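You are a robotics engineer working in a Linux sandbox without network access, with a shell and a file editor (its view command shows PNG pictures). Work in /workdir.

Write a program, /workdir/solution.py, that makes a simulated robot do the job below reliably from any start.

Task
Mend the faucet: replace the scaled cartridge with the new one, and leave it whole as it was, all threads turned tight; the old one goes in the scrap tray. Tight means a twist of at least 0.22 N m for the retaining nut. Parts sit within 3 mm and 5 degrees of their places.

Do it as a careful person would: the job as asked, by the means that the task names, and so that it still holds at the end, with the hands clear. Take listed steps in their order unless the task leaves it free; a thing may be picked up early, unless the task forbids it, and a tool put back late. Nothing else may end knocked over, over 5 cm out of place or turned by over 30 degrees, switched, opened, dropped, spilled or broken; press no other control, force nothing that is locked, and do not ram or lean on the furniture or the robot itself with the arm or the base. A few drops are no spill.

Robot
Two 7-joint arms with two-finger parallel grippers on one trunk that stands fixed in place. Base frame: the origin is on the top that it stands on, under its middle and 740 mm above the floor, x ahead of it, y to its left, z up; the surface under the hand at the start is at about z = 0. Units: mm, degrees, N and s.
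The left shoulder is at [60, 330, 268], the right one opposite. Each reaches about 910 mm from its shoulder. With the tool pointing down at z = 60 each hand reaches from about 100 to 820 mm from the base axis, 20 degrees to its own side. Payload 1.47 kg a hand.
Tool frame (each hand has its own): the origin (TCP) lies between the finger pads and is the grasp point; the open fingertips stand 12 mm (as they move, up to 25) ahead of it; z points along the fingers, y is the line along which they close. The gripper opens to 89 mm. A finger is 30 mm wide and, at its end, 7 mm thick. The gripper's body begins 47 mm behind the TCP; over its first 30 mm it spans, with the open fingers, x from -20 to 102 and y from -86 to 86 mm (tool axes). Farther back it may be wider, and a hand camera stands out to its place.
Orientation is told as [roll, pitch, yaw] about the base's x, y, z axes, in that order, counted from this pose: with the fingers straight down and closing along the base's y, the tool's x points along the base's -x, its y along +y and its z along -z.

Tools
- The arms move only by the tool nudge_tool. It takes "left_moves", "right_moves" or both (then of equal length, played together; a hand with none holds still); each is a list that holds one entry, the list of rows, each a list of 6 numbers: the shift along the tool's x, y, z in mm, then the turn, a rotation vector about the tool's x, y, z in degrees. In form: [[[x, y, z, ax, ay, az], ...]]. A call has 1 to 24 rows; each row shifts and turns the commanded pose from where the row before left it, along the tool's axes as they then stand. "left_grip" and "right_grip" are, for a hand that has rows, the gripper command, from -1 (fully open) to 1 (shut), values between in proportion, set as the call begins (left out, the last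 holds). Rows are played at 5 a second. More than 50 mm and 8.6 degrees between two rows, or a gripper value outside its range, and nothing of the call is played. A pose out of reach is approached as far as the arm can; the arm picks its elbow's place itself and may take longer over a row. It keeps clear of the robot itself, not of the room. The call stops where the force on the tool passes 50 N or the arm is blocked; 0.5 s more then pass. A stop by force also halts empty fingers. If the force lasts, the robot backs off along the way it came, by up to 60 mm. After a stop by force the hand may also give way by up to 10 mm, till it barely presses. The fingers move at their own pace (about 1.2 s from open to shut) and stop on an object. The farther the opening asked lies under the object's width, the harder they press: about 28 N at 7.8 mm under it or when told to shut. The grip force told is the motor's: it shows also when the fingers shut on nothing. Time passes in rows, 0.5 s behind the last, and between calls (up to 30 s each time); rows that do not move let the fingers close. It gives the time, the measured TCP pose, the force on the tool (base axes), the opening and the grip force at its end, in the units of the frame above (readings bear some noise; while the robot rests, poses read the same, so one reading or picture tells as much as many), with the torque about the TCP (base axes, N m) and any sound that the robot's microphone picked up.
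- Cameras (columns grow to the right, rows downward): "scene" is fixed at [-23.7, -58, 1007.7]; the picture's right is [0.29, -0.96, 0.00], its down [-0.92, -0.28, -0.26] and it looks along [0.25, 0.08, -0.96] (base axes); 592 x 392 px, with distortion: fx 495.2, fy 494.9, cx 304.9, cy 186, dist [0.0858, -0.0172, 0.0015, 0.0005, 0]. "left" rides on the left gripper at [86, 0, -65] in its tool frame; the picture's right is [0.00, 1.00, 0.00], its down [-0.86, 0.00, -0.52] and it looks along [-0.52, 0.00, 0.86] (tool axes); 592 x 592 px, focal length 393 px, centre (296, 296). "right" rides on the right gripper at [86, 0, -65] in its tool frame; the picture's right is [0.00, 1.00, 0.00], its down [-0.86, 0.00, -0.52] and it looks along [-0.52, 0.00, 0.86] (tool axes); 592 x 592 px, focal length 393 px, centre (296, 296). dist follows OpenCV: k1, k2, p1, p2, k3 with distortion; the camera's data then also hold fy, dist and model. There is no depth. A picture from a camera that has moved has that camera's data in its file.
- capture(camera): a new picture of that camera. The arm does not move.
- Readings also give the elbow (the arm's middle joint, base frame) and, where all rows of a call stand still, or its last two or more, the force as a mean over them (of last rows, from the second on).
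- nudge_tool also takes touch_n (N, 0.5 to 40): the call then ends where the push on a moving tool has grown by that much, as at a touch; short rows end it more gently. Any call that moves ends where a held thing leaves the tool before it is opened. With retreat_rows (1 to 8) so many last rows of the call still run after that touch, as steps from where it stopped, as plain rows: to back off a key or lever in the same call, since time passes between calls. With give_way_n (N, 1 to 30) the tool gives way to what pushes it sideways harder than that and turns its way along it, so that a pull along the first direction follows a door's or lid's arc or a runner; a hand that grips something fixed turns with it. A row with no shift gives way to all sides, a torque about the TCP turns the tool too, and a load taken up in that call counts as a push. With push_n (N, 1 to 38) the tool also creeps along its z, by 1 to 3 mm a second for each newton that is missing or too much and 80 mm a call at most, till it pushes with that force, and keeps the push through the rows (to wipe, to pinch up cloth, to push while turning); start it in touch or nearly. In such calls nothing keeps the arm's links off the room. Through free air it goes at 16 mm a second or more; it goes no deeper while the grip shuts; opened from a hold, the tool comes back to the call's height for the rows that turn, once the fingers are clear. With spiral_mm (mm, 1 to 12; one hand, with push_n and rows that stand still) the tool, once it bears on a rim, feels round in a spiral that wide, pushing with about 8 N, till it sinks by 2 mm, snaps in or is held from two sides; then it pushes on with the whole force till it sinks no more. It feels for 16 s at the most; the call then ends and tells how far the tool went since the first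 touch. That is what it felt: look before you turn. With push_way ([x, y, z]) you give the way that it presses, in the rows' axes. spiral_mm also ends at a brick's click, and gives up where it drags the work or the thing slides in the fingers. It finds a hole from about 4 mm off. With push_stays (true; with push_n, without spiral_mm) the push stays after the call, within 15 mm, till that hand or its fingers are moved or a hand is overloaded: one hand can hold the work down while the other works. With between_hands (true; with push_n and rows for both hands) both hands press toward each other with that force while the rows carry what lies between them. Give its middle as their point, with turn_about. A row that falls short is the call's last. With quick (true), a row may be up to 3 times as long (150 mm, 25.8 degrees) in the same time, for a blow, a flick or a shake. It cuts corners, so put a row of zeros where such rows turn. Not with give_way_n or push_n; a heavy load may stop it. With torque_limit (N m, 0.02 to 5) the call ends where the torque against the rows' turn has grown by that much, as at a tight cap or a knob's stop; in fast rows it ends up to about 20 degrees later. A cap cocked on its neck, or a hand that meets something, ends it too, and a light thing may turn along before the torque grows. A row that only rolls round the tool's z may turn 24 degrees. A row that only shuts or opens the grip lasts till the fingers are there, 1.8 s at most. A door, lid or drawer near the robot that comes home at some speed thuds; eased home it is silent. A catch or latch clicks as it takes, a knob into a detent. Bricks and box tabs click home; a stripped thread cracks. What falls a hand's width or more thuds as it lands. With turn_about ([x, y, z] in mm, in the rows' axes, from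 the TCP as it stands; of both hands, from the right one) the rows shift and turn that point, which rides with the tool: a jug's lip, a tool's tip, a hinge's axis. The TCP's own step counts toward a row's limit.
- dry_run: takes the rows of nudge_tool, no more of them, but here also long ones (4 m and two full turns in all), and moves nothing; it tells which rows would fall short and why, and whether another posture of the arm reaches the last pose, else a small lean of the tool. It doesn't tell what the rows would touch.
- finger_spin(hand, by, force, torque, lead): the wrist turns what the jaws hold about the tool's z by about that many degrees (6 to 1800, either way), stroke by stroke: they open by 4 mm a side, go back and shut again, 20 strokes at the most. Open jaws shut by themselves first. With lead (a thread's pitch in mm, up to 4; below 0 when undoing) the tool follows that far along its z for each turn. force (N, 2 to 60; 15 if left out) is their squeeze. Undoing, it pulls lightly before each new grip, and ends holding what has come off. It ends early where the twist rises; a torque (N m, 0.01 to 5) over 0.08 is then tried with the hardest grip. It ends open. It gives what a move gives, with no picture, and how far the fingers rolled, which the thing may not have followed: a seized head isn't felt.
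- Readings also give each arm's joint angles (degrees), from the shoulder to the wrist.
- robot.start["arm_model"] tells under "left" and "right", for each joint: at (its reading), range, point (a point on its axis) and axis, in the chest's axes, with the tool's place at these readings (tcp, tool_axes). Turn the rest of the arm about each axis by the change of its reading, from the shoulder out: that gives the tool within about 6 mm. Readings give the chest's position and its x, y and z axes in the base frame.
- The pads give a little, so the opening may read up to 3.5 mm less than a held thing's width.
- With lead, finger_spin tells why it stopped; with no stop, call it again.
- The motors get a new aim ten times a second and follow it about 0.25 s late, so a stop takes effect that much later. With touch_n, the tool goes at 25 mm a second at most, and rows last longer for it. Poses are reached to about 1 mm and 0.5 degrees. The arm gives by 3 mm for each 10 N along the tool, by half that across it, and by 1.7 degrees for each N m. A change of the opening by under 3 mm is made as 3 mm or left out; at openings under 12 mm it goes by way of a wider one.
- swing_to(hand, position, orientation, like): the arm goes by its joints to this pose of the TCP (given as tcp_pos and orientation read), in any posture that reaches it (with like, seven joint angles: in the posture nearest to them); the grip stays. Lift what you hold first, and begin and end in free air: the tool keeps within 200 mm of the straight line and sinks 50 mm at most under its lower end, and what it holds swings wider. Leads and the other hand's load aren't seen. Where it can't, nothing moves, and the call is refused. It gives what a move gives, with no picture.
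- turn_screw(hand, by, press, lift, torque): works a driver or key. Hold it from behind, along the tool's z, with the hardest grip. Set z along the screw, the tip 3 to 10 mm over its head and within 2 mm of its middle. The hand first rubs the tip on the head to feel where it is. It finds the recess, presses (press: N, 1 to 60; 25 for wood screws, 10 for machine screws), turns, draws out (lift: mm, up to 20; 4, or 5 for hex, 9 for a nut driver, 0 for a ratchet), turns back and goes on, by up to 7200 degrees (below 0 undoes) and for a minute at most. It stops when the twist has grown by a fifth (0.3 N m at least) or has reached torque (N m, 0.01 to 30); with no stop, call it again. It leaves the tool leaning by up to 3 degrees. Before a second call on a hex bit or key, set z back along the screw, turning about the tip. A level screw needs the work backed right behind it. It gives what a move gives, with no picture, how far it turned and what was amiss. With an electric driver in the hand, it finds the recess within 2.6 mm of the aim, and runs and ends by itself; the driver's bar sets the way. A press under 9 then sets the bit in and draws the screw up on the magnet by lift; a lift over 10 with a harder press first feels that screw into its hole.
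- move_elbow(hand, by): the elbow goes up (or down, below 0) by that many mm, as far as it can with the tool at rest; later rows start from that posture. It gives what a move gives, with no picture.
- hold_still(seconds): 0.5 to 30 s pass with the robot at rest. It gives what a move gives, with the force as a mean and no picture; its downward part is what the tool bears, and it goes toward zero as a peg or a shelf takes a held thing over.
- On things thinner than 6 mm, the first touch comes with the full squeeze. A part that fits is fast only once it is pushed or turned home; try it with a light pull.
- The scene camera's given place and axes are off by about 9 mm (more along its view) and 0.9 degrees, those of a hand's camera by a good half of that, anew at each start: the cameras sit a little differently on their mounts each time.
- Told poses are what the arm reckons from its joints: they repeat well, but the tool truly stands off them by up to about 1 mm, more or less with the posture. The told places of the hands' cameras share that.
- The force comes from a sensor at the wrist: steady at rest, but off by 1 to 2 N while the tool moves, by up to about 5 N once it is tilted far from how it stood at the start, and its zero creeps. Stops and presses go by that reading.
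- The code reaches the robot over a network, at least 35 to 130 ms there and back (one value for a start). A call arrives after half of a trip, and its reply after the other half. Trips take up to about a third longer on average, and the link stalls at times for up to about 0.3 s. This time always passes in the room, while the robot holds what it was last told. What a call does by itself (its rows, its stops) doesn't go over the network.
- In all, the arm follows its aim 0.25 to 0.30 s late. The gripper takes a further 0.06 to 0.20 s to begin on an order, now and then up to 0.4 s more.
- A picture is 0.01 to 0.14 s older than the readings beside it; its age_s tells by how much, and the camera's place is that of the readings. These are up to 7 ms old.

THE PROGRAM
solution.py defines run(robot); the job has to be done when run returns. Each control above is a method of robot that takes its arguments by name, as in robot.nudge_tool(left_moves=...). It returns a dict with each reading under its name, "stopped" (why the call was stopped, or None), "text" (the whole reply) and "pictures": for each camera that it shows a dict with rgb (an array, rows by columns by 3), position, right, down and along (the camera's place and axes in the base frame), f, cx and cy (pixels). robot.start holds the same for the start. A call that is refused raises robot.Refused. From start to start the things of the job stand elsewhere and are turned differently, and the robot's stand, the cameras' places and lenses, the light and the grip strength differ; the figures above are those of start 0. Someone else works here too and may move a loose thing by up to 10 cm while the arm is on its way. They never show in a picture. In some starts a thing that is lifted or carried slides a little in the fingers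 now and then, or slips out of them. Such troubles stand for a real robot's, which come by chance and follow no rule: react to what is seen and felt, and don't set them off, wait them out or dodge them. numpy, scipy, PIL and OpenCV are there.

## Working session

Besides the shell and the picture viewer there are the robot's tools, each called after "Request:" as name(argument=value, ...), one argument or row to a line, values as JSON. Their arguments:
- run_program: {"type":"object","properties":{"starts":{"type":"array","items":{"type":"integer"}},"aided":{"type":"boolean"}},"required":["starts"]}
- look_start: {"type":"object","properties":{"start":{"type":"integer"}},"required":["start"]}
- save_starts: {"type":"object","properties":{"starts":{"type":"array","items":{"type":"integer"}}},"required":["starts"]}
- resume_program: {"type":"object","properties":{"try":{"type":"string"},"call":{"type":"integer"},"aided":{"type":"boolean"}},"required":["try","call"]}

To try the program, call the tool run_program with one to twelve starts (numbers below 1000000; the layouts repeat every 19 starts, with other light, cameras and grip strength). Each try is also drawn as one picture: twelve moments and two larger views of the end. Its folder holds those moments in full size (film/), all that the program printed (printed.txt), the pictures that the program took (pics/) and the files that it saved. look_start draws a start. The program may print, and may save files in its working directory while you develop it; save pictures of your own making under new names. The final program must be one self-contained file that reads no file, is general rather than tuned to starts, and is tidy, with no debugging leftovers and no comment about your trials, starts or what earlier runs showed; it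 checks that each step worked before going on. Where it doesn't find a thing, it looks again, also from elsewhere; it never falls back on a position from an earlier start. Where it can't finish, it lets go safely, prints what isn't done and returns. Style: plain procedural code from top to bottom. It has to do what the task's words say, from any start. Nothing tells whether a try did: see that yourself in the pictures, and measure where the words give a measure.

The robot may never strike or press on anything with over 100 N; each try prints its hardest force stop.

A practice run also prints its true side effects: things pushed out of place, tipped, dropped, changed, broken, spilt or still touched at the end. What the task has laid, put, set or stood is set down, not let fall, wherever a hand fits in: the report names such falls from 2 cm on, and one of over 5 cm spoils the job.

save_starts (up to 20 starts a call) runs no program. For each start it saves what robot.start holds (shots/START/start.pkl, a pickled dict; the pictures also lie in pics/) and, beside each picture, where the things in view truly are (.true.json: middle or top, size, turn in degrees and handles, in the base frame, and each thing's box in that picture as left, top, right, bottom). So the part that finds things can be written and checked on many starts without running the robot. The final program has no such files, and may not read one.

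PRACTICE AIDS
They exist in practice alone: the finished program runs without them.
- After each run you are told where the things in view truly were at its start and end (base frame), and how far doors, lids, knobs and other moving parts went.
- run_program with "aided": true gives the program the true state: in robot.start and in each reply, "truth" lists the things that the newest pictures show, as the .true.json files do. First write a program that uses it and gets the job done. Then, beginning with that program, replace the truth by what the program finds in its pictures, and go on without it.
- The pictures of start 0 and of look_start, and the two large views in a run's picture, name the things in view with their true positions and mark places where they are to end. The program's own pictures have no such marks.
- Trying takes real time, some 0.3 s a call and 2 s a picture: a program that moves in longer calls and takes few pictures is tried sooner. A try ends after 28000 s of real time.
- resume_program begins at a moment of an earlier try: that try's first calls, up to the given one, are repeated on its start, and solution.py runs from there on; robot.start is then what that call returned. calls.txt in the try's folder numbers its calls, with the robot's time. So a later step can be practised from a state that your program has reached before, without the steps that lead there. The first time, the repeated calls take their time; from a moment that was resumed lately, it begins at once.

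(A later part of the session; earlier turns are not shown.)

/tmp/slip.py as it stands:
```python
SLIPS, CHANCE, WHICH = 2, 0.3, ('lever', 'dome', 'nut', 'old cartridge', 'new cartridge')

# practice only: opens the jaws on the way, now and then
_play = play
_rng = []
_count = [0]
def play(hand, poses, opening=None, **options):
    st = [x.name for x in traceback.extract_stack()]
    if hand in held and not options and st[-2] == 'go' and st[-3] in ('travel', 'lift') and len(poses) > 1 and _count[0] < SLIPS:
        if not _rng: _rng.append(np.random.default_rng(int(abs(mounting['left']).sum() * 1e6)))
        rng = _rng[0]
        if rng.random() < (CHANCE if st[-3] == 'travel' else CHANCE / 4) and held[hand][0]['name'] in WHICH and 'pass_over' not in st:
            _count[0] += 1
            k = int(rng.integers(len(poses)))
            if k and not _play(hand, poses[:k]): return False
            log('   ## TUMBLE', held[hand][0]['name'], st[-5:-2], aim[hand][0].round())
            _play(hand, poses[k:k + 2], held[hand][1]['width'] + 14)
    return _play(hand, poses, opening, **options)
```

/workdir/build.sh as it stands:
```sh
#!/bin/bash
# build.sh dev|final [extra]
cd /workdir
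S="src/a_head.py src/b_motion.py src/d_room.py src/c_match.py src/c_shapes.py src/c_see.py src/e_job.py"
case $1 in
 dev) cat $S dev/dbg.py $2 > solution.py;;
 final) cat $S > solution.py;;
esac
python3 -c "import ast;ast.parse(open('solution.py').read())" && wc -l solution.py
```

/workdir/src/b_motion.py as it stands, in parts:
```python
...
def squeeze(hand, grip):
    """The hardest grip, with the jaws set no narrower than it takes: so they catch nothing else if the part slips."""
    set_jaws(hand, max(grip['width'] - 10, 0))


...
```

```bash
cd /workdir; cat src/c_see.py; cat dev/slip.py; cat dev/dbg.py; cat dev/summ.py
```

```text
# ---------------------------------------------------------------- finding things

def look(hand):
    return view_of(hand, robot.capture(camera=hand)['pictures'][hand])


def overview(rolls):
    """Views straight down from high up, by each hand. Those taken before the work then show only what has changed."""
    views = []
    for hand in HANDS:
        retire(other(hand))
        if not parts:
            go(hand, [shifted(hand, max(0, 400 - aim[hand][0][2]) * UP)])
        for roll in rolls:
            travel(hand, (lookout(hand), outward(hand, lookout(hand)) + SIDE[hand] * roll, 31))
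            view = look(hand)
            if not parts:
                first_views[hand, roll] = view['levels']
            elif (hand, roll) in first_views:
                view['levels'] = [np.int16(now) - then for now, then in zip(view['levels'], first_views[hand, roll])]
            views.append(view)
    return views


def best_score(views, shape, place, yaw, foot):
    """The score in the view that shows the shape best."""
    return max(scan([view], shape, grid(place, 9, 1.5), [yaw], foot, 1.5)[0].max() for view in views)


def table(step):
    places = grid(np.array([300.0, 0.0]), 560, step)
    return places[np.abs(places[:, 0] - 300) < 380]


def in_the_open(places):
    """Leaves out the places at the robot's feet and behind the leaflet's front."""
    middle, back = room['leaflet']
    depth, across = turned(places - middle, -back).T
    at_feet = np.min([distance(places, foot) for foot in [np.zeros(2), *shoulder.values()]], 0) < 65
    return places[~at_feet & ((depth < -8) | (np.abs(across) > 215 + 0.3 * depth))]


def map_table(views):
    """Notes how far the bare wood reaches round each place, and the leaflet as the gap that it leaves in it."""
    columns, rows = np.meshgrid(*map(np.arange, MAP_SIZE))
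    places = MAP_CORNER + MAP_CELL * np.dstack([columns, rows])
    wood = np.max([cv2.remap(np.float32(view['levels'][2][EDGE_BINS + COLOURS.index('wood')]),
                             np.float32(project(camera_in(view), np.dstack([places, 0 * rows])) / 4),
                             None, cv2.INTER_LINEAR) for view in views], 0)
    wood = cv2.medianBlur(np.uint8(wood > 0.2 * MAP_SCALE), 3)
    wood[(0, -1), :] = wood[:, (0, -1)] = 0
    room['bare'] = MAP_CELL * cv2.distanceTransform(wood, cv2.DIST_L2, 5)
    gaps = []
    for back in range(-110, 111, 2):
        depth, across = turned(grid(np.zeros(2), 60 * MAP_CELL, MAP_CELL), -back).T
        inside = (depth > 0) & (depth < 150) & (np.abs(across) < 210)
        margin = (depth > -25) & (depth < 150) & (np.abs(across) < 240) & ~inside
        pattern = (margin / margin.sum() - inside / inside.sum()).reshape(121, 121)
        scores = cv2.filter2D(np.float32(wood), -1, pattern, borderType=cv2.BORDER_CONSTANT).ravel()
        gaps.append((scores.max(), places.reshape(-1, 2)[scores.argmax()], back))
    _, place, back = max(gaps, key=lambda result: result[0])
    room['leaflet'] = fit(views, SHAPES['leaflet'], 0, grid(place, 42, 6), back + np.arange(-2, 3, 2), 6, finest=2)[1:]


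def note_wall():
    """The wall rises from the table's back edge, which runs along the faucet's plate."""
    back = room['faucet'][1] + 70
    wood = MAP_CORNER + MAP_CELL * np.argwhere(room['bare'].T > 10)
    room['wall'] = (np.percentile(wood @ unit(back), 99.5) + 12) * unit(back), back


def seated_yaw(kind):
    """A cartridge's key points away from the spout, the lever along it."""
    return room['faucet'][1] + (180 if kind == 'cartridge' else 0)


def note_part(name, place, fitted):
    kind = name.split()[-1]
    parts[name] = dict(name=name, kind=kind, place=place, yaw=seated_yaw(kind), foot=PARTS[kind]['seat'] * fitted,
                       tip=0, fitted=fitted, lost=not fitted, fallen=False, missed=[])


def survey():
    """Finds the leaflet, the faucet, the tray, the new cartridge and the wall; gives the views."""
    wanted = [('faucet', 13, range(0, 360, 12)), ('tray', 20, range(0, 180, 20)), ('new cartridge', 7, [0])]
    views = []
    for rolls in OVERVIEWS:
        views += overview(rolls)
        map_table(views)
        while wanted:
            name, step, yaws = wanted[0]
            _, place, yaw = fit(views, SHAPES[name], 0, in_the_open(table(step)), yaws, step, finest=2)
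            if best_score(views, SHAPES[name], place, yaw, 0) < 0.3:
                break
            room[wanted.pop(0)[0]] = place, yaw
        if not wanted:
            break
    else:
        raise Trouble(f'the {wanted[0][0]} is not to be seen')
    note_wall()
    note_part('new cartridge', room.pop('new cartridge')[0], fitted=False)
    for name in ('lever', 'dome', 'nut', 'old cartridge'):
        note_part(name, room['faucet'][0], fitted=True)
    return views


def calibrate(views):
    """Finds the cameras' mounting errors and the faucet's axis from the lever's marks and the plate's screws."""
    place, yaw = room['faucet']
    names = ['marks'] + 4 * ['screw']
    spots = place + turned([(0, 0), (75, 45), (75, -45), (-75, 45), (-75, -45)], yaw - 20)
    feet, tops = [PARTS['lever']['seat']] + 4 * [PLATE_TOP], [131.1] + 4 * [PLATE_TOP + 1]
    sightings = []
    for view in views:
        for index, name in enumerate(names):
            score, spot, _ = fit([view], SHAPES[name], feet[index], grid(spots[index], 20, 1), [yaw], 1, 0.1, tries=1)
            if score > 0.55:
                sightings.append((view, index, project(camera_in(view), np.r_[spot, tops[index]])))

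    def misses(unknown):
        errors = dict(zip(HANDS, unknown[:12].reshape(2, 6)))
        points = np.c_[spots + unknown[12:].reshape(-1, 2), tops]
        pixels = [project(camera_of(view['picture'], errors[view['hand']]), points[index]) - pixel
                  for view, index, pixel in sightings]
        return np.r_[np.ravel(pixels), unknown[:12] / np.tile(np.repeat([8, 0.8], 3), 2)]

    rough = least_squares(misses, np.zeros(22), loss='soft_l1')
    result = least_squares(misses, rough.x, loss='cauchy')
    agree = np.linalg.norm(result.fun[:-12].reshape(-1, 2), axis=1) < 2
    if sum(good and index == 0 for good, (_, index, _) in zip(agree, sightings)) < 3:
        return False
    mounting.update(zip(HANDS, result.x[:12].reshape(2, 6)))
    axis = place + result.x[12:14]
    yaws = yaw + np.arange(-6, 6, 0.25)
    room['faucet'] = axis, scan(views[-4:], SHAPES['lever'], axis[None], yaws, feet[0], 0.5)[1][0]
    return True


def centre_on_faucet(hand, views):
    """Looks at the whole faucet from all round, and notes the parts in it."""
    for height in (184, 215):
        place = np.r_[room['faucet'][0], height]
        first = np.sign(wrist_roll(hand, *stop_of(aim[hand])[:2])) or 1
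        for roll in (105, 35, -35, -105):
            travel(hand, (place, outward(hand, place) + first * roll, 0))
            views.append(look(hand))
        if calibrate(views):
            for part in parts.values():
                if part['fitted']:
                    note_part(part['name'], room['faucet'][0], fitted=True)
            return
    raise Trouble("the faucet's axis can not be made out")


def views_round(hand, place):
    """Up to three views of the place from different sides."""
    views, sides = [], []
    blocks = obstacles()
    for each in (hand, other(hand)):
        balls = np.r_[hand_balls(FULLY_OPEN), load_balls(*held[each])] if each in held else hand_balls(FULLY_OPEN)
        headings = sorted(range(0, 360, 15), key=lambda heading: abs(wrap(heading - stop_of(aim[each])[1])))
        for tilt, heading in [(tilt, heading) for tilt in (0, 15, 31) for heading in headings]:
            axes = tool_axes(heading, tilt)
            stop = np.r_[place, 20] - axes @ MID_VIEW, heading, tilt
            if (len(views) < 3 and other(each) not in held and all(abs(wrap(heading - side)) > 85 for side in sides)
                    and clearance(balls, stop[0], axes, blocks) > 25 and abs(wrist_roll(each, *stop[:2])) < 130
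                    and 220 < elbow_room(each, stop) < 700 and in_reach(each, [stop])):
                retire(other(each))
                with suppress(Stuck):
                    travel(each, stop, None if each in held else FULLY_OPEN)
                    views.append(look(each))
                    sides.append(heading)
    return views


def ground(places):
    """The height of what bears a part at each of the places."""
    (faucet, faucet_yaw), (tray, tray_yaw) = room['faucet'], room['tray']
    on_plate = (np.abs(turned(places - faucet, 20 - faucet_yaw)) < (87, 57)).all(-1)
    in_tray = (np.abs(turned(places - tray, -tray_yaw)) < (62, 47)).all(-1)
    return np.where(on_plate, PLATE_TOP, np.where(in_tray, TRAY_FLOOR, 0))


def matches(views, part, places):
    """Where and how the part may lie among the places, as (score, place, yaw, foot, tip), the likeliest first.

    A spot counts for less each time that the fingers have come back empty from it."""
    places = in_the_open(places[distance(places, room['faucet'][0]) > 33])
    others = [block for each in parts.values() if each is not part for block in blocks_of(each)]
    places = places[room_at(places, 15, others) > 14]
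    feet = ground(places)
    found = [(score - 0.07 * sum(distance(place, spot) < 25 for spot, _ in part['missed']), place, yaw, foot, tip)
             for tip, lie in enumerate(LIES[part['name']]) for foot in np.unique(feet) if views
             for score, place, yaw in fits(views, lie['shape'], foot, places[feet == foot], lie['yaws'], 5, finest=0.6)]
    return sorted(found, key=lambda match: -match[0])


def likely_spots(part):
    """Where to look for the part, and how far round: first at its last known place, then where the overviews hint."""
    yield part['place'], 200
    for rolls in OVERVIEWS:
        spots = []
        for _, place, *_ in matches(overview(rolls), part, table(5)):
            if len(spots) < 3 and all(distance(place, spot) > 60 for spot in spots):
                spots.append(place)
                yield place, 70


def find_key(views, part):
    """Notes which way an upright cartridge's key points. False where the views don't show it."""
    score, yaw = max(np.ravel(scan([view], SHAPES['key'], part['place'][None], range(0, 360, 3), part['foot'], 1)).tolist()
                     for view in views)
    if score > 0.44:
        part['yaw'] = yaw
    return score > 0.44


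def search(hand, part):
    """Notes where and how a loose part lies. False where the key of an upright cartridge is yet to be seen."""
    sightings = []
    for spot, reach in likely_spots(part):
        views = views_round(hand, spot)
        sightings += [(*match, views) for match in matches(views, part, grid(spot, reach, 5))[:1]]
        if sightings and sightings[-1][0] > SURE_MATCH[part['name']]:
            break
    score, place, yaw, foot, tip, views = max(sightings, key=lambda sighting: sighting[0], default=[0] * 6)
    if score < 0.12:
        raise Trouble(f'the {part["name"]} is not to be found')
    part.update(place=place, foot=foot, tip=tip, fitted=False)
    if len(lie_of(part)['yaws']) > 1:
        part['yaw'] = yaw
    return part['kind'] != 'cartridge' or tip > 0 or find_key(views, part)


def sight(hand, part):
    """Makes the part's place and yaw exact from just above it. False where it is not there."""
    if part['tip'] or part['fitted'] and part['kind'] != 'nut':
        return True
    views, shape = [look(hand)], lie_of(part)['shape']
    if part['fitted']:
        [score], [yaw] = scan(views, shape, part['place'][None], range(60), part['foot'], 1)
        if score > 0.24:
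            part['yaw'] += wrap(yaw - part['yaw'], 60)
        return True
    yaws = part['yaw'] + (np.arange(-30, 31, 10) if len(lie_of(part)['yaws']) > 1 else np.zeros(1))
    score, place, yaw = fit(views, shape, part['foot'], grid(part['place'], 30, 2), yaws, 2, tries=1)
    if score < 0.33:
        return False
    moved, part['place'] = distance(place, part['place']) > 8, place
    if part['kind'] == 'cartridge':
        return find_key(views, part) or not moved
    part['yaw'] = yaw
    return True


def find_tray(views):
    if not views:
        return False
    _, place, yaw = fit(views, SHAPES['tray'], 0, grid(room['tray'][0], 130, 10), range(0, 180, 12), 10, finest=1)
    if best_score(views, SHAPES['tray'], place, yaw, 0) < 0.3:
        return False
    room['tray'] = place, yaw
    return True


def lever_error(hand):
    """By how much the fitted lever points off its first direction, as seen from above."""
    place, yaw = room['faucet']
    yaws = yaw + np.arange(-20, 20, 0.25)
    return scan([look(hand)], SHAPES['lever'], place[None], yaws, PARTS['lever']['seat'], 0.5)[1][0] - yaw

# practice only: opens the jaws on the way, now and then
_play = play
_rng = []
_count = [0]
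def play(hand, poses, opening=None, **options):
    st = [x.name for x in traceback.extract_stack()]
    if hand in held and not options and st[-2] == 'go' and st[-3] in ('travel', 'lift') and len(poses) > 1 and _count[0] < SLIPS:
        if not _rng: _rng.append(np.random.default_rng(int(abs(mounting['left']).sum() * 1e6)))
        rng = _rng[0]
        if rng.random() < (CHANCE if st[-3] == 'travel' else CHANCE / 4) and held[hand][0]['name'] in WHICH and 'pass_over' not in st:
            _count[0] += 1
            k = int(rng.integers(len(poses)))
            if k and not _play(hand, poses[:k]): return False
            log('   ## TUMBLE', held[hand][0]['name'], st[-5:-2], aim[hand][0].round())
            _play(hand, poses[k:k + 2], held[hand][1]['width'] + 14)
    return _play(hand, poses, opening, **options)


import pickle, sys, traceback, time
_N = [0]
def log(*a):
    with open('log.txt', 'a') as f: print(*a, file=f)
def _stack():
    return [x.name for x in traceback.extract_stack()[:-2] if x.filename == __file__ and x.name not in ('run', 'play', 'go', '<genexpr>', '<lambda>', 'shift_part', 'w', 'f')]
def _p(p): return (p['name'], p['place'].round(1).tolist(), round(float(p['yaw'])), float(p['foot']), p['tip'])
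def _wrap(name):
    g = globals()[name]
    def w(*a, **k):
        t = time.process_time(); r = g(*a, **k)
        log('   ##', name, r if isinstance(r, (bool, np.bool_)) else round(float(r), 2) if name in ('best_score', 'lever_error') else '', [_p(x) for x in a if isinstance(x, dict) and 'fitted' in x] or '',
            {k: (v[0].round(1).tolist(), round(float(v[1]), 1)) for k, v in room.items() if k != 'bare'} if name in ('survey', 'calibrate', 'find_tray') else '',
            {h: m.round(1).tolist() for h, m in mounting.items()} if name == 'calibrate' else '', 'cpu %.1f' % (time.process_time() - t))
        return r
    globals()[name] = w
for _n in ('survey', 'calibrate', 'search', 'find_key', 'sight', 'find_tray', 'best_score', 'grasp', 'lever_error'): _wrap(_n)
_matches = matches
def matches(views, part, places):
    t = time.process_time(); r = _matches(views, part, places)
    log('   ## matches', part['name'], len(views), [(round(float(m[0]), 2), m[1].round().astype(int).tolist(), int(m[2]), int(m[3]), m[4]) for m in r[:1 if len(views) < 4 else 5]], 'cpu %.1f' % (time.process_time() - t))
    return r
class _Spy:
    def __init__(s, r): s.r = r; s.start = r.start; s.Refused = r.Refused; s.n = 0
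    def __getattr__(s, k):
        def f(**kw):
            st = _stack()
            if s.n > 1500 or time.process_time() > 1100: raise RuntimeError('dev cap')
            try: r = getattr(s.r, k)(**kw)
            except s.r.Refused as e:
                log('REFUSED', k, e); raise
            s.n += 1
            if k == 'capture':
                _N[0] += 1; cam = kw['camera']; name = st[-2] if len(st) > 1 else 'x'
                pickle.dump(dict(pic=r['pictures'][cam], hand=cam, r={k: v for k, v in reading.items() if k not in ('pictures', 'truth')}, truth=r.get('truth'),
                     parts={k: dict(v) for k, v in parts.items()}, room={k: v for k, v in room.items()}, mounting=dict(mounting), held={h: (p['name'], g) for h, (p, g) in held.items()}), open(f'p{_N[0]:02d}_{name}.pkl', 'wb'))
                log(s.n, '   snap', _N[0], name, [(o['name'], o['centre'][:2], o['foot_top_z'][0], o['yaw'], o['tilt']) for o in r.get('truth') or [] if 'centre' in o and o['name'] not in ('leaflet', 'scrap tray')] if name not in ('overview', 'centre_on_faucet') else '')
                return r
            if k == 'dry_run':
                if 'fall short' in r['text']: log(s.n, '   dry', '/'.join(x for x in st if x not in ('can_follow',))[-40:], r['text'][:150].replace('\n', ' '))
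                return r
            h = kw.get('hand') or ('left' if 'left_moves' in kw else 'right' if 'right_moves' in kw else s.h); s.h = h
            o = {a: b for a, b in kw.items() if 'moves' not in a and a not in ('push_way', 'hand', 'seconds', 'position', 'orientation', 'like')}
            if k == 'hold_still': log(s.n, '     T', r[h + '_ft_torque'][2], r[h + '_grip_width']); return r
            log(s.n, 't%.0f' % r['time'], '/'.join(st[-3:]), h[0], r[h + '_tcp_pos'], 'o', r[h + '_orientation'], 'F', r[h + '_force'], 'Tz', r[h + '_ft_torque'][2], 'ff', r[h + '_finger_force'], 'w', r[h + '_grip_width'], 'q', [int(v) for v in r[h + '_joint angles']], 'eg', int(wall_gap(r[h + '_elbow'])), {a.replace(h + '_', ''): round(b, 2) for a, b in o.items()} or '')
            for l in r['text'].split('\n'):
                if not l.startswith(('time', 'left_', 'right_', 'chest', 'left joints', 'right joints')): log('   >>', l[:200])
            return r
        return f
_run = run
def run(r):
    _run(_Spy(r))
import sys,glob,re,os
for d in sorted(glob.glob(f'runs/{sys.argv[1]}_start*')):
    if not os.path.exists(d+'/log.txt'): continue
    L=open(d+'/log.txt').read().split('\n')
    out=[];last=None
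    for l in L:
        m=re.match(r'\d+ t\d+ (\S+) ([lr]) \[(\S+), (\S+), (\S+)\]',l)
        if m:
            if last and 'bear_down' in last[0] and 'bear_down' not in m[1]: out.append(last[0].split('/')[-2][:2]+'%.0f'%last[1])
            last=(m[1],float(m[5])); h=m[2]
        elif '## grasp' in l: out.append(('' if 'True' in l else '!')+h.upper()+':'+re.search(r"\('(\w+)",l)[1])
        elif '## sight False' in l: out.append('UNSEEN')
        elif '## find ' in l: out.append('find'+('' if 'True' in l else '!'))
        elif '## find_key False' in l: out.append('nokey')
        elif 'heard' in l: out.append('*'+l.split()[-1][:2])
        elif 'spiral' in l and '>>' in l: out.append('SPIRAL')
        elif 'left the tool' in l and 'press_top' not in last[0] and 'retire' not in last[0]: out.append('DROP')
        elif 'TUMBLE' in l: out.append('TUMBLE')
        elif 'leant on' in l: out.append('LEANT')
        elif 'out of reach' in l: out.append('OOR')
    print(d.split('start')[1],int(d.split('start')[1])%19,' '.join(out))
```

```bash
cd /workdir; ls runs | tail -20; grep -h "squeeze" runs/045_start18*/log.txt | awk '{print $3, $(NF-14), $(NF-13), $(NF-12), $(NF-11), $(NF-10)}' | head -5; grep -h "squeeze" runs/045_start184/log.txt | sed -E 's/.*t[0-9]+ (\S+) .* (ff \S+ w \S+).*(\{.*\})/\1 \2 \3/'; grep -h "squeeze" runs/045_start181/log.txt | sed -E 's/.*t[0-9]+ (\S+) .* (ff \S+ w \S+).*(\{.*\})/\1 \2 \3/'
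```

```text
043_start172
043_start173
043_start174
043_start175
043_start176
043_start177
043_start178
043_start179
043_start180
044_start181
044_start182
044_start183
044_start184
044_start185
044_start186
044_start187
044_start188
044_start189
045_start181
045_start184
grasp/squeeze/set_jaws 24.2 w 41.6 q [23,
grasp/squeeze/set_jaws 25.1 w 45.2 q [0,
grasp/squeeze/set_jaws 26.8 w 32.0 q [-4,
regrip_nut/squeeze/set_jaws 25.0 w 32.0 q [-16,
regrip_nut/squeeze/set_jaws 25.2 w 32.0 q [-15,
grasp/squeeze/set_jaws ff 24.0 w 41.5 {'grip': 0.29}
grasp/squeeze/set_jaws ff 27.4 w 46.8 {'grip': 0.21}
grasp/squeeze/set_jaws ff 26.1 w 32.0 {'grip': 0.5}
regrip_nut/squeeze/set_jaws ff 25.1 w 32.0 {'grip': 0.5}
regrip_nut/squeeze/set_jaws ff 25.4 w 32.0 {'grip': 0.5}
regrip_nut/squeeze/set_jaws ff 24.7 w 32.0 {'grip': 0.5}
regrip_nut/squeeze/set_jaws ff 25.1 w 32.0 {'grip': 0.5}
regrip_nut/squeeze/set_jaws ff 25.4 w 32.0 {'grip': 0.5}
regrip_nut/squeeze/set_jaws ff 25.3 w 32.0 {'grip': 0.5}
grasp/squeeze/set_jaws ff 28.1 w 8.8 {'grip': 1.0}
grasp/squeeze/set_jaws ff 27.5 w 8.8 {'grip': 1.0}
grasp/squeeze/set_jaws ff 26.9 w 32.0 {'grip': 0.5}
regrip_nut/squeeze/set_jaws ff 25.5 w 32.0 {'grip': 0.5}
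regrip_nut/squeeze/set_jaws ff 25.0 w 32.0 {'grip': 0.5}
regrip_nut/squeeze/set_jaws ff 24.5 w 32.0 {'grip': 0.5}
regrip_nut/squeeze/set_jaws ff 25.2 w 32.0 {'grip': 0.5}
regrip_nut/squeeze/set_jaws ff 25.3 w 32.0 {'grip': 0.5}
regrip_nut/squeeze/set_jaws ff 25.3 w 32.0 {'grip': 0.5}
grasp/squeeze/set_jaws ff 28.0 w 46.0 {'grip': 0.21}
grasp/squeeze/set_jaws ff 23.8 w 41.5 {'grip': 0.29}
grasp/squeeze/set_jaws ff 24.2 w 41.6 {'grip': 0.29}
grasp/squeeze/set_jaws ff 25.1 w 45.2 {'grip': 0.21}
grasp/squeeze/set_jaws ff 26.8 w 32.0 {'grip': 0.5}
regrip_nut/squeeze/set_jaws ff 25.0 w 32.0 {'grip': 0.5}
regrip_nut/squeeze/set_jaws ff 25.2 w 32.0 {'grip': 0.5}
regrip_nut/squeeze/set_jaws ff 25.2 w 32.0 {'grip': 0.5}
regrip_nut/squeeze/set_jaws ff 24.6 w 32.0 {'grip': 0.5}
regrip_nut/squeeze/set_jaws ff 24.9 w 32.0 {'grip': 0.5}
regrip_nut/squeeze/set_jaws ff 25.2 w 32.0 {'grip': 0.5}
grasp/squeeze/set_jaws ff 27.7 w 8.8 {'grip': 1.0}
grasp/squeeze/set_jaws ff 27.8 w 8.8 {'grip': 1.0}
grasp/squeeze/set_jaws ff 27.3 w 32.0 {'grip': 0.5}
regrip_nut/squeeze/set_jaws ff 24.5 w 32.0 {'grip': 0.5}
regrip_nut/squeeze/set_jaws ff 24.9 w 32.0 {'grip': 0.5}
regrip_nut/squeeze/set_jaws ff 25.1 w 32.0 {'grip': 0.5}
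regrip_nut/squeeze/set_jaws ff 25.6 w 32.0 {'grip': 0.5}
regrip_nut/squeeze/set_jaws ff 25.5 w 32.0 {'grip': 0.5}
regrip_nut/squeeze/set_jaws ff 25.0 w 32.0 {'grip': 0.5}
grasp/squeeze/set_jaws ff 27.6 w 46.8 {'grip': 0.21}
grasp/squeeze/set_jaws ff 24.0 w 41.6 {'grip': 0.29}
```

```bash
cd /workdir; grep -h "set_jaws" runs/045_start184/log.txt | grep -v squeeze | sed -E 's/.*t[0-9]+ (\S+) .* (ff \S+ w \S+).*(\{.*\})/\1 \2 \3/' | sort | uniq -c; cat dev/ed.py
```

```text
      1 into_faucet/is_home/set_jaws ff 0.0 w 88.8 {'grip': -1.0}
      1 into_faucet/release/set_jaws ff 0.0 w 30.0 {'grip': 0.33}
      1 into_faucet/release/set_jaws ff 0.0 w 53.5 {'grip': -0.19}
      1 into_faucet/release/set_jaws ff 0.0 w 66.0 {'grip': -0.49}
      1 into_faucet/release/set_jaws ff 0.1 w 62.5 {'grip': -0.41}
      1 is_home/press_top/set_jaws ff 0.0 w 22.5 {'grip': 0.48}
      1 is_home/press_top/set_jaws ff 0.0 w 23.2 {'grip': 0.48}
      1 is_home/press_top/set_jaws ff 0.1 w 22.5 {'grip': 0.48}
      4 screw_on/regrip_nut/set_jaws ff 0.0 w 46.5 {'grip': -0.04}
      2 screw_on/regrip_nut/set_jaws ff 0.1 w 46.5 {'grip': -0.04}
      1 stand/release/set_jaws ff 0.0 w 30.0 {'grip': 0.33}
      1 stand/release/set_jaws ff 0.0 w 53.5 {'grip': -0.19}
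      1 stand/release/set_jaws ff 0.0 w 62.5 {'grip': -0.41}
      1 stand/release/set_jaws ff 0.0 w 66.0 {'grip': -0.49}
      3 unscrew/regrip_nut/set_jaws ff 0.0 w 46.5 {'grip': -0.04}
      3 unscrew/regrip_nut/set_jaws ff 0.1 w 46.5 {'grip': -0.04}
def sub(f,a,b,c=1):
    s=open(f).read(); assert a in s,(f,a); open(f,'w').write(s.replace(a,b) if c==0 else s.replace(a,b,c))
def between(f,a,b,new):
    s=open(f).read(); i=s.index(a); j=s.index(b,i+1) if b else len(s); open(f,'w').write(s[:i]+new+s[j:])
A,B,C,D,E=['/workdir/src/'+n for n in ('a_head.py','b_motion.py','c_see.py','d_room.py','e_job.py')]
```

```bash
cd /workdir; cp -r src dev/bak/src_045; sed -i "s/max(grip\['width'\] - 10, 0)/max(grip['width'] - 15, 0)/" src/b_motion.py; grep -n "width'\] - 15" src/b_motion.py; cat /tmp/slip.py | head -2; ./build.sh dev /tmp/slip.py
```

```text
230:    set_jaws(hand, max(grip['width'] - 15, 0))
SLIPS, CHANCE, WHICH = 2, 0.3, ('lever', 'dome', 'nut', 'old cartridge', 'new cartridge')

1686 solution.py
```

Request:
run_program(
  starts=[153,154,190,191,192,193],
  aided=true,
)

```text
start 153: the program ran to its end; ended at 765 s after 467 calls; force stops 0; side effects: none; picture: runs/046_start153/film.png
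truly, at the start (base frame, mm): cartridge middle [18.0, 143.0, 37.0], turned 105.0 degrees; dome cover middle [203.0, 100.0, 97.0], turned -70.0 degrees; faucet lever middle [214.0, 68.0, 119.0], turned -70.0 degrees; faucet scrap top [216.0, -139.0, 4.0], turned -115.0 degrees; leaflet middle [501.0, 62.0, 133.0], turned -100.0 degrees; scrap tray middle [216.0, -139.0, 13.0], turned -115.0 degrees
truly, at the end (base frame, mm): dome cover middle [203.0, 100.0, 97.0], turned -98.0 degrees; faucet lever middle [214.0, 68.0, 119.0], turned -70.0 degrees; scaled cartridge middle [215.0, -137.0, 41.0], turned -80.0 degrees; faucet scrap top [216.0, -139.0, 4.0], turned -115.0 degrees
Beginning anew: the dome slipped from the fingers.
Beginning anew: the nut slipped from the fingers.
The nut is turned with 0.45 N m.
The faucet is mended.

start 154: the program ran to its end; ended at 776 s after 470 calls; force stops 0; side effects: none; picture: runs/046_start154/film.png
truly, at the start (base frame, mm): cartridge middle [202.0, 329.0, 37.0], turned 22.0 degrees; dome cover middle [285.0, 210.0, 97.0], turned -115.0 degrees; faucet lever middle [271.0, 180.0, 119.0], turned -115.0 degrees; leaflet middle [499.0, 65.0, 133.0], turned -144.0 degrees
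truly, at the end (base frame, mm): dome cover middle [285.0, 210.0, 97.0], turned -113.0 degrees; faucet lever middle [271.0, 179.0, 119.0], turned -114.0 degrees; scaled cartridge middle [77.0, 118.0, 41.0], turned -170.0 degrees; faucet scrap top [68.0, 135.0, 4.0], turned -158.0 degrees
Beginning anew: the lever slipped from the fingers.
Beginning anew: the dome slipped from the fingers.
The nut is turned with 0.50 N m.
The faucet is mended.

start 190: the program ran to its end; ended at 1013 s after 749 calls; force stops 0; side effects: none; picture: runs/046_start190/film.png
truly, at the start (base frame, mm): cartridge middle [229.0, 243.0, 37.0], turned -45.0 degrees; dome cover middle [203.0, 0.0, 97.0], turned -70.0 degrees; faucet lever middle [214.0, -32.0, 119.0], turned -70.0 degrees; faucet scrap top [253.0, -255.0, 4.0], turned -70.0 degrees; leaflet middle [531.0, 85.0, 133.0], turned -87.0 degrees; scrap tray middle [253.0, -255.0, 13.0], turned -70.0 degrees
truly, at the end (base frame, mm): dome cover middle [203.0, 0.0, 97.0], turned -69.0 degrees; faucet lever middle [215.0, -31.0, 119.0], turned -69.0 degrees; scaled cartridge middle [253.0, -255.0, 41.0], turned -80.0 degrees; faucet scrap top [253.0, -255.0, 4.0], turned -70.0 degrees
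Beginning anew: the nut slipped from the fingers.
The nut is turned with 0.39 N m.
Beginning anew: the lever slipped from the fingers.
The faucet is mended.

start 191: the program ran to its end; ended at 1590 s after 962 calls; force stops 0; side effects: none; picture: runs/046_start191/film.png
truly, at the start (base frame, mm): cartridge middle [18.0, 143.0, 37.0], turned 105.0 degrees; dome cover middle [203.0, 100.0, 97.0], turned -70.0 degrees; faucet lever middle [214.0, 68.0, 119.0], turned -70.0 degrees; faucet scrap top [216.0, -139.0, 4.0], turned -115.0 degrees; leaflet middle [501.0, 62.0, 133.0], turned -100.0 degrees; scrap tray middle [216.0, -139.0, 13.0], turned -115.0 degrees
truly, at the end (base frame, mm): cartridge middle [202.0, 101.0, 83.0], turned -71.0 degrees; dome cover middle [203.0, 100.0, 97.0], turned -39.0 degrees; faucet lever middle [45.0, -164.0, 12.0], turned -120.0 degrees; scaled cartridge middle [214.0, -138.0, 41.0], turned -80.0 degrees; faucet scrap top [216.0, -139.0, 4.0], turned -115.0 degrees
Beginning anew: the lever slipped from the fingers.
Beginning anew: the nut slipped from the fingers.
The nut is turned with 0.48 N m.
Beginning anew: the dome slipped from the fingers.
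Giving up: the lever does not get to its place. Not done: put the lever on

start 192: the program ran to its end; ended at 1063 s after 765 calls; force stops 0; side effects: none; picture: runs/046_start192/film.png
truly, at the start (base frame, mm): cartridge middle [203.0, 329.0, 37.0], turned 22.0 degrees; dome cover middle [285.0, 210.0, 97.0], turned -115.0 degrees; faucet lever middle [271.0, 180.0, 119.0], turned -115.0 degrees; faucet scrap top [69.0, 135.0, 4.0], turned -158.0 degrees; leaflet middle [499.0, 65.0, 133.0], turned -144.0 degrees
truly, at the end (base frame, mm): dome cover middle [285.0, 210.0, 97.0], turned -115.0 degrees; faucet lever middle [271.0, 180.0, 119.0], turned -115.0 degrees; scaled cartridge middle [77.0, 119.0, 41.0], turned -170.0 degrees; faucet scrap top [69.0, 135.0, 4.0], turned -158.0 degrees
Beginning anew: the lever slipped from the fingers.
Beginning anew: the new cartridge slipped from the fingers.
The nut is turned with 0.51 N m.
The faucet is mended.

start 193: the program ran to its end; ended at 1260 s after 946 calls; force stops 0; side effects: none; picture: runs/046_start193/film.png
truly, at the start (base frame, mm): cartridge middle [83.0, -133.0, 37.0], turned -65.0 degrees; dome cover middle [285.0, -210.0, 97.0], turned -25.0 degrees; faucet lever middle [315.0, -224.0, 119.0], turned -25.0 degrees; faucet scrap top [372.0, -443.0, 4.0], turned -9.0 degrees; scrap tray middle [372.0, -443.0, 13.0], turned -9.0 degrees; leaflet middle [605.0, -34.0, 133.0], turned -41.0 degrees
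truly, at the end (base frame, mm): cartridge middle [283.0, -210.0, 83.0], turned -25.0 degrees; retaining nut middle [285.0, -210.0, 91.0], turned -173.0 degrees; dome cover middle [285.0, -210.0, 97.0], turned -24.0 degrees; faucet lever middle [316.0, -224.0, 119.0], turned -25.0 degrees; scaled cartridge middle [372.0, -443.0, 41.0], turned -110.0 degrees; faucet scrap top [372.0, -443.0, 4.0], turned -9.0 degrees
Beginning anew: the dome slipped from the fingers.
Beginning anew: the nut slipped from the fingers.
Beginning anew: the nut slipped from the fingers.
Beginning anew: the new cartridge slipped from the fingers.
The nut is turned with 0.36 N m.
The faucet is mended.
```

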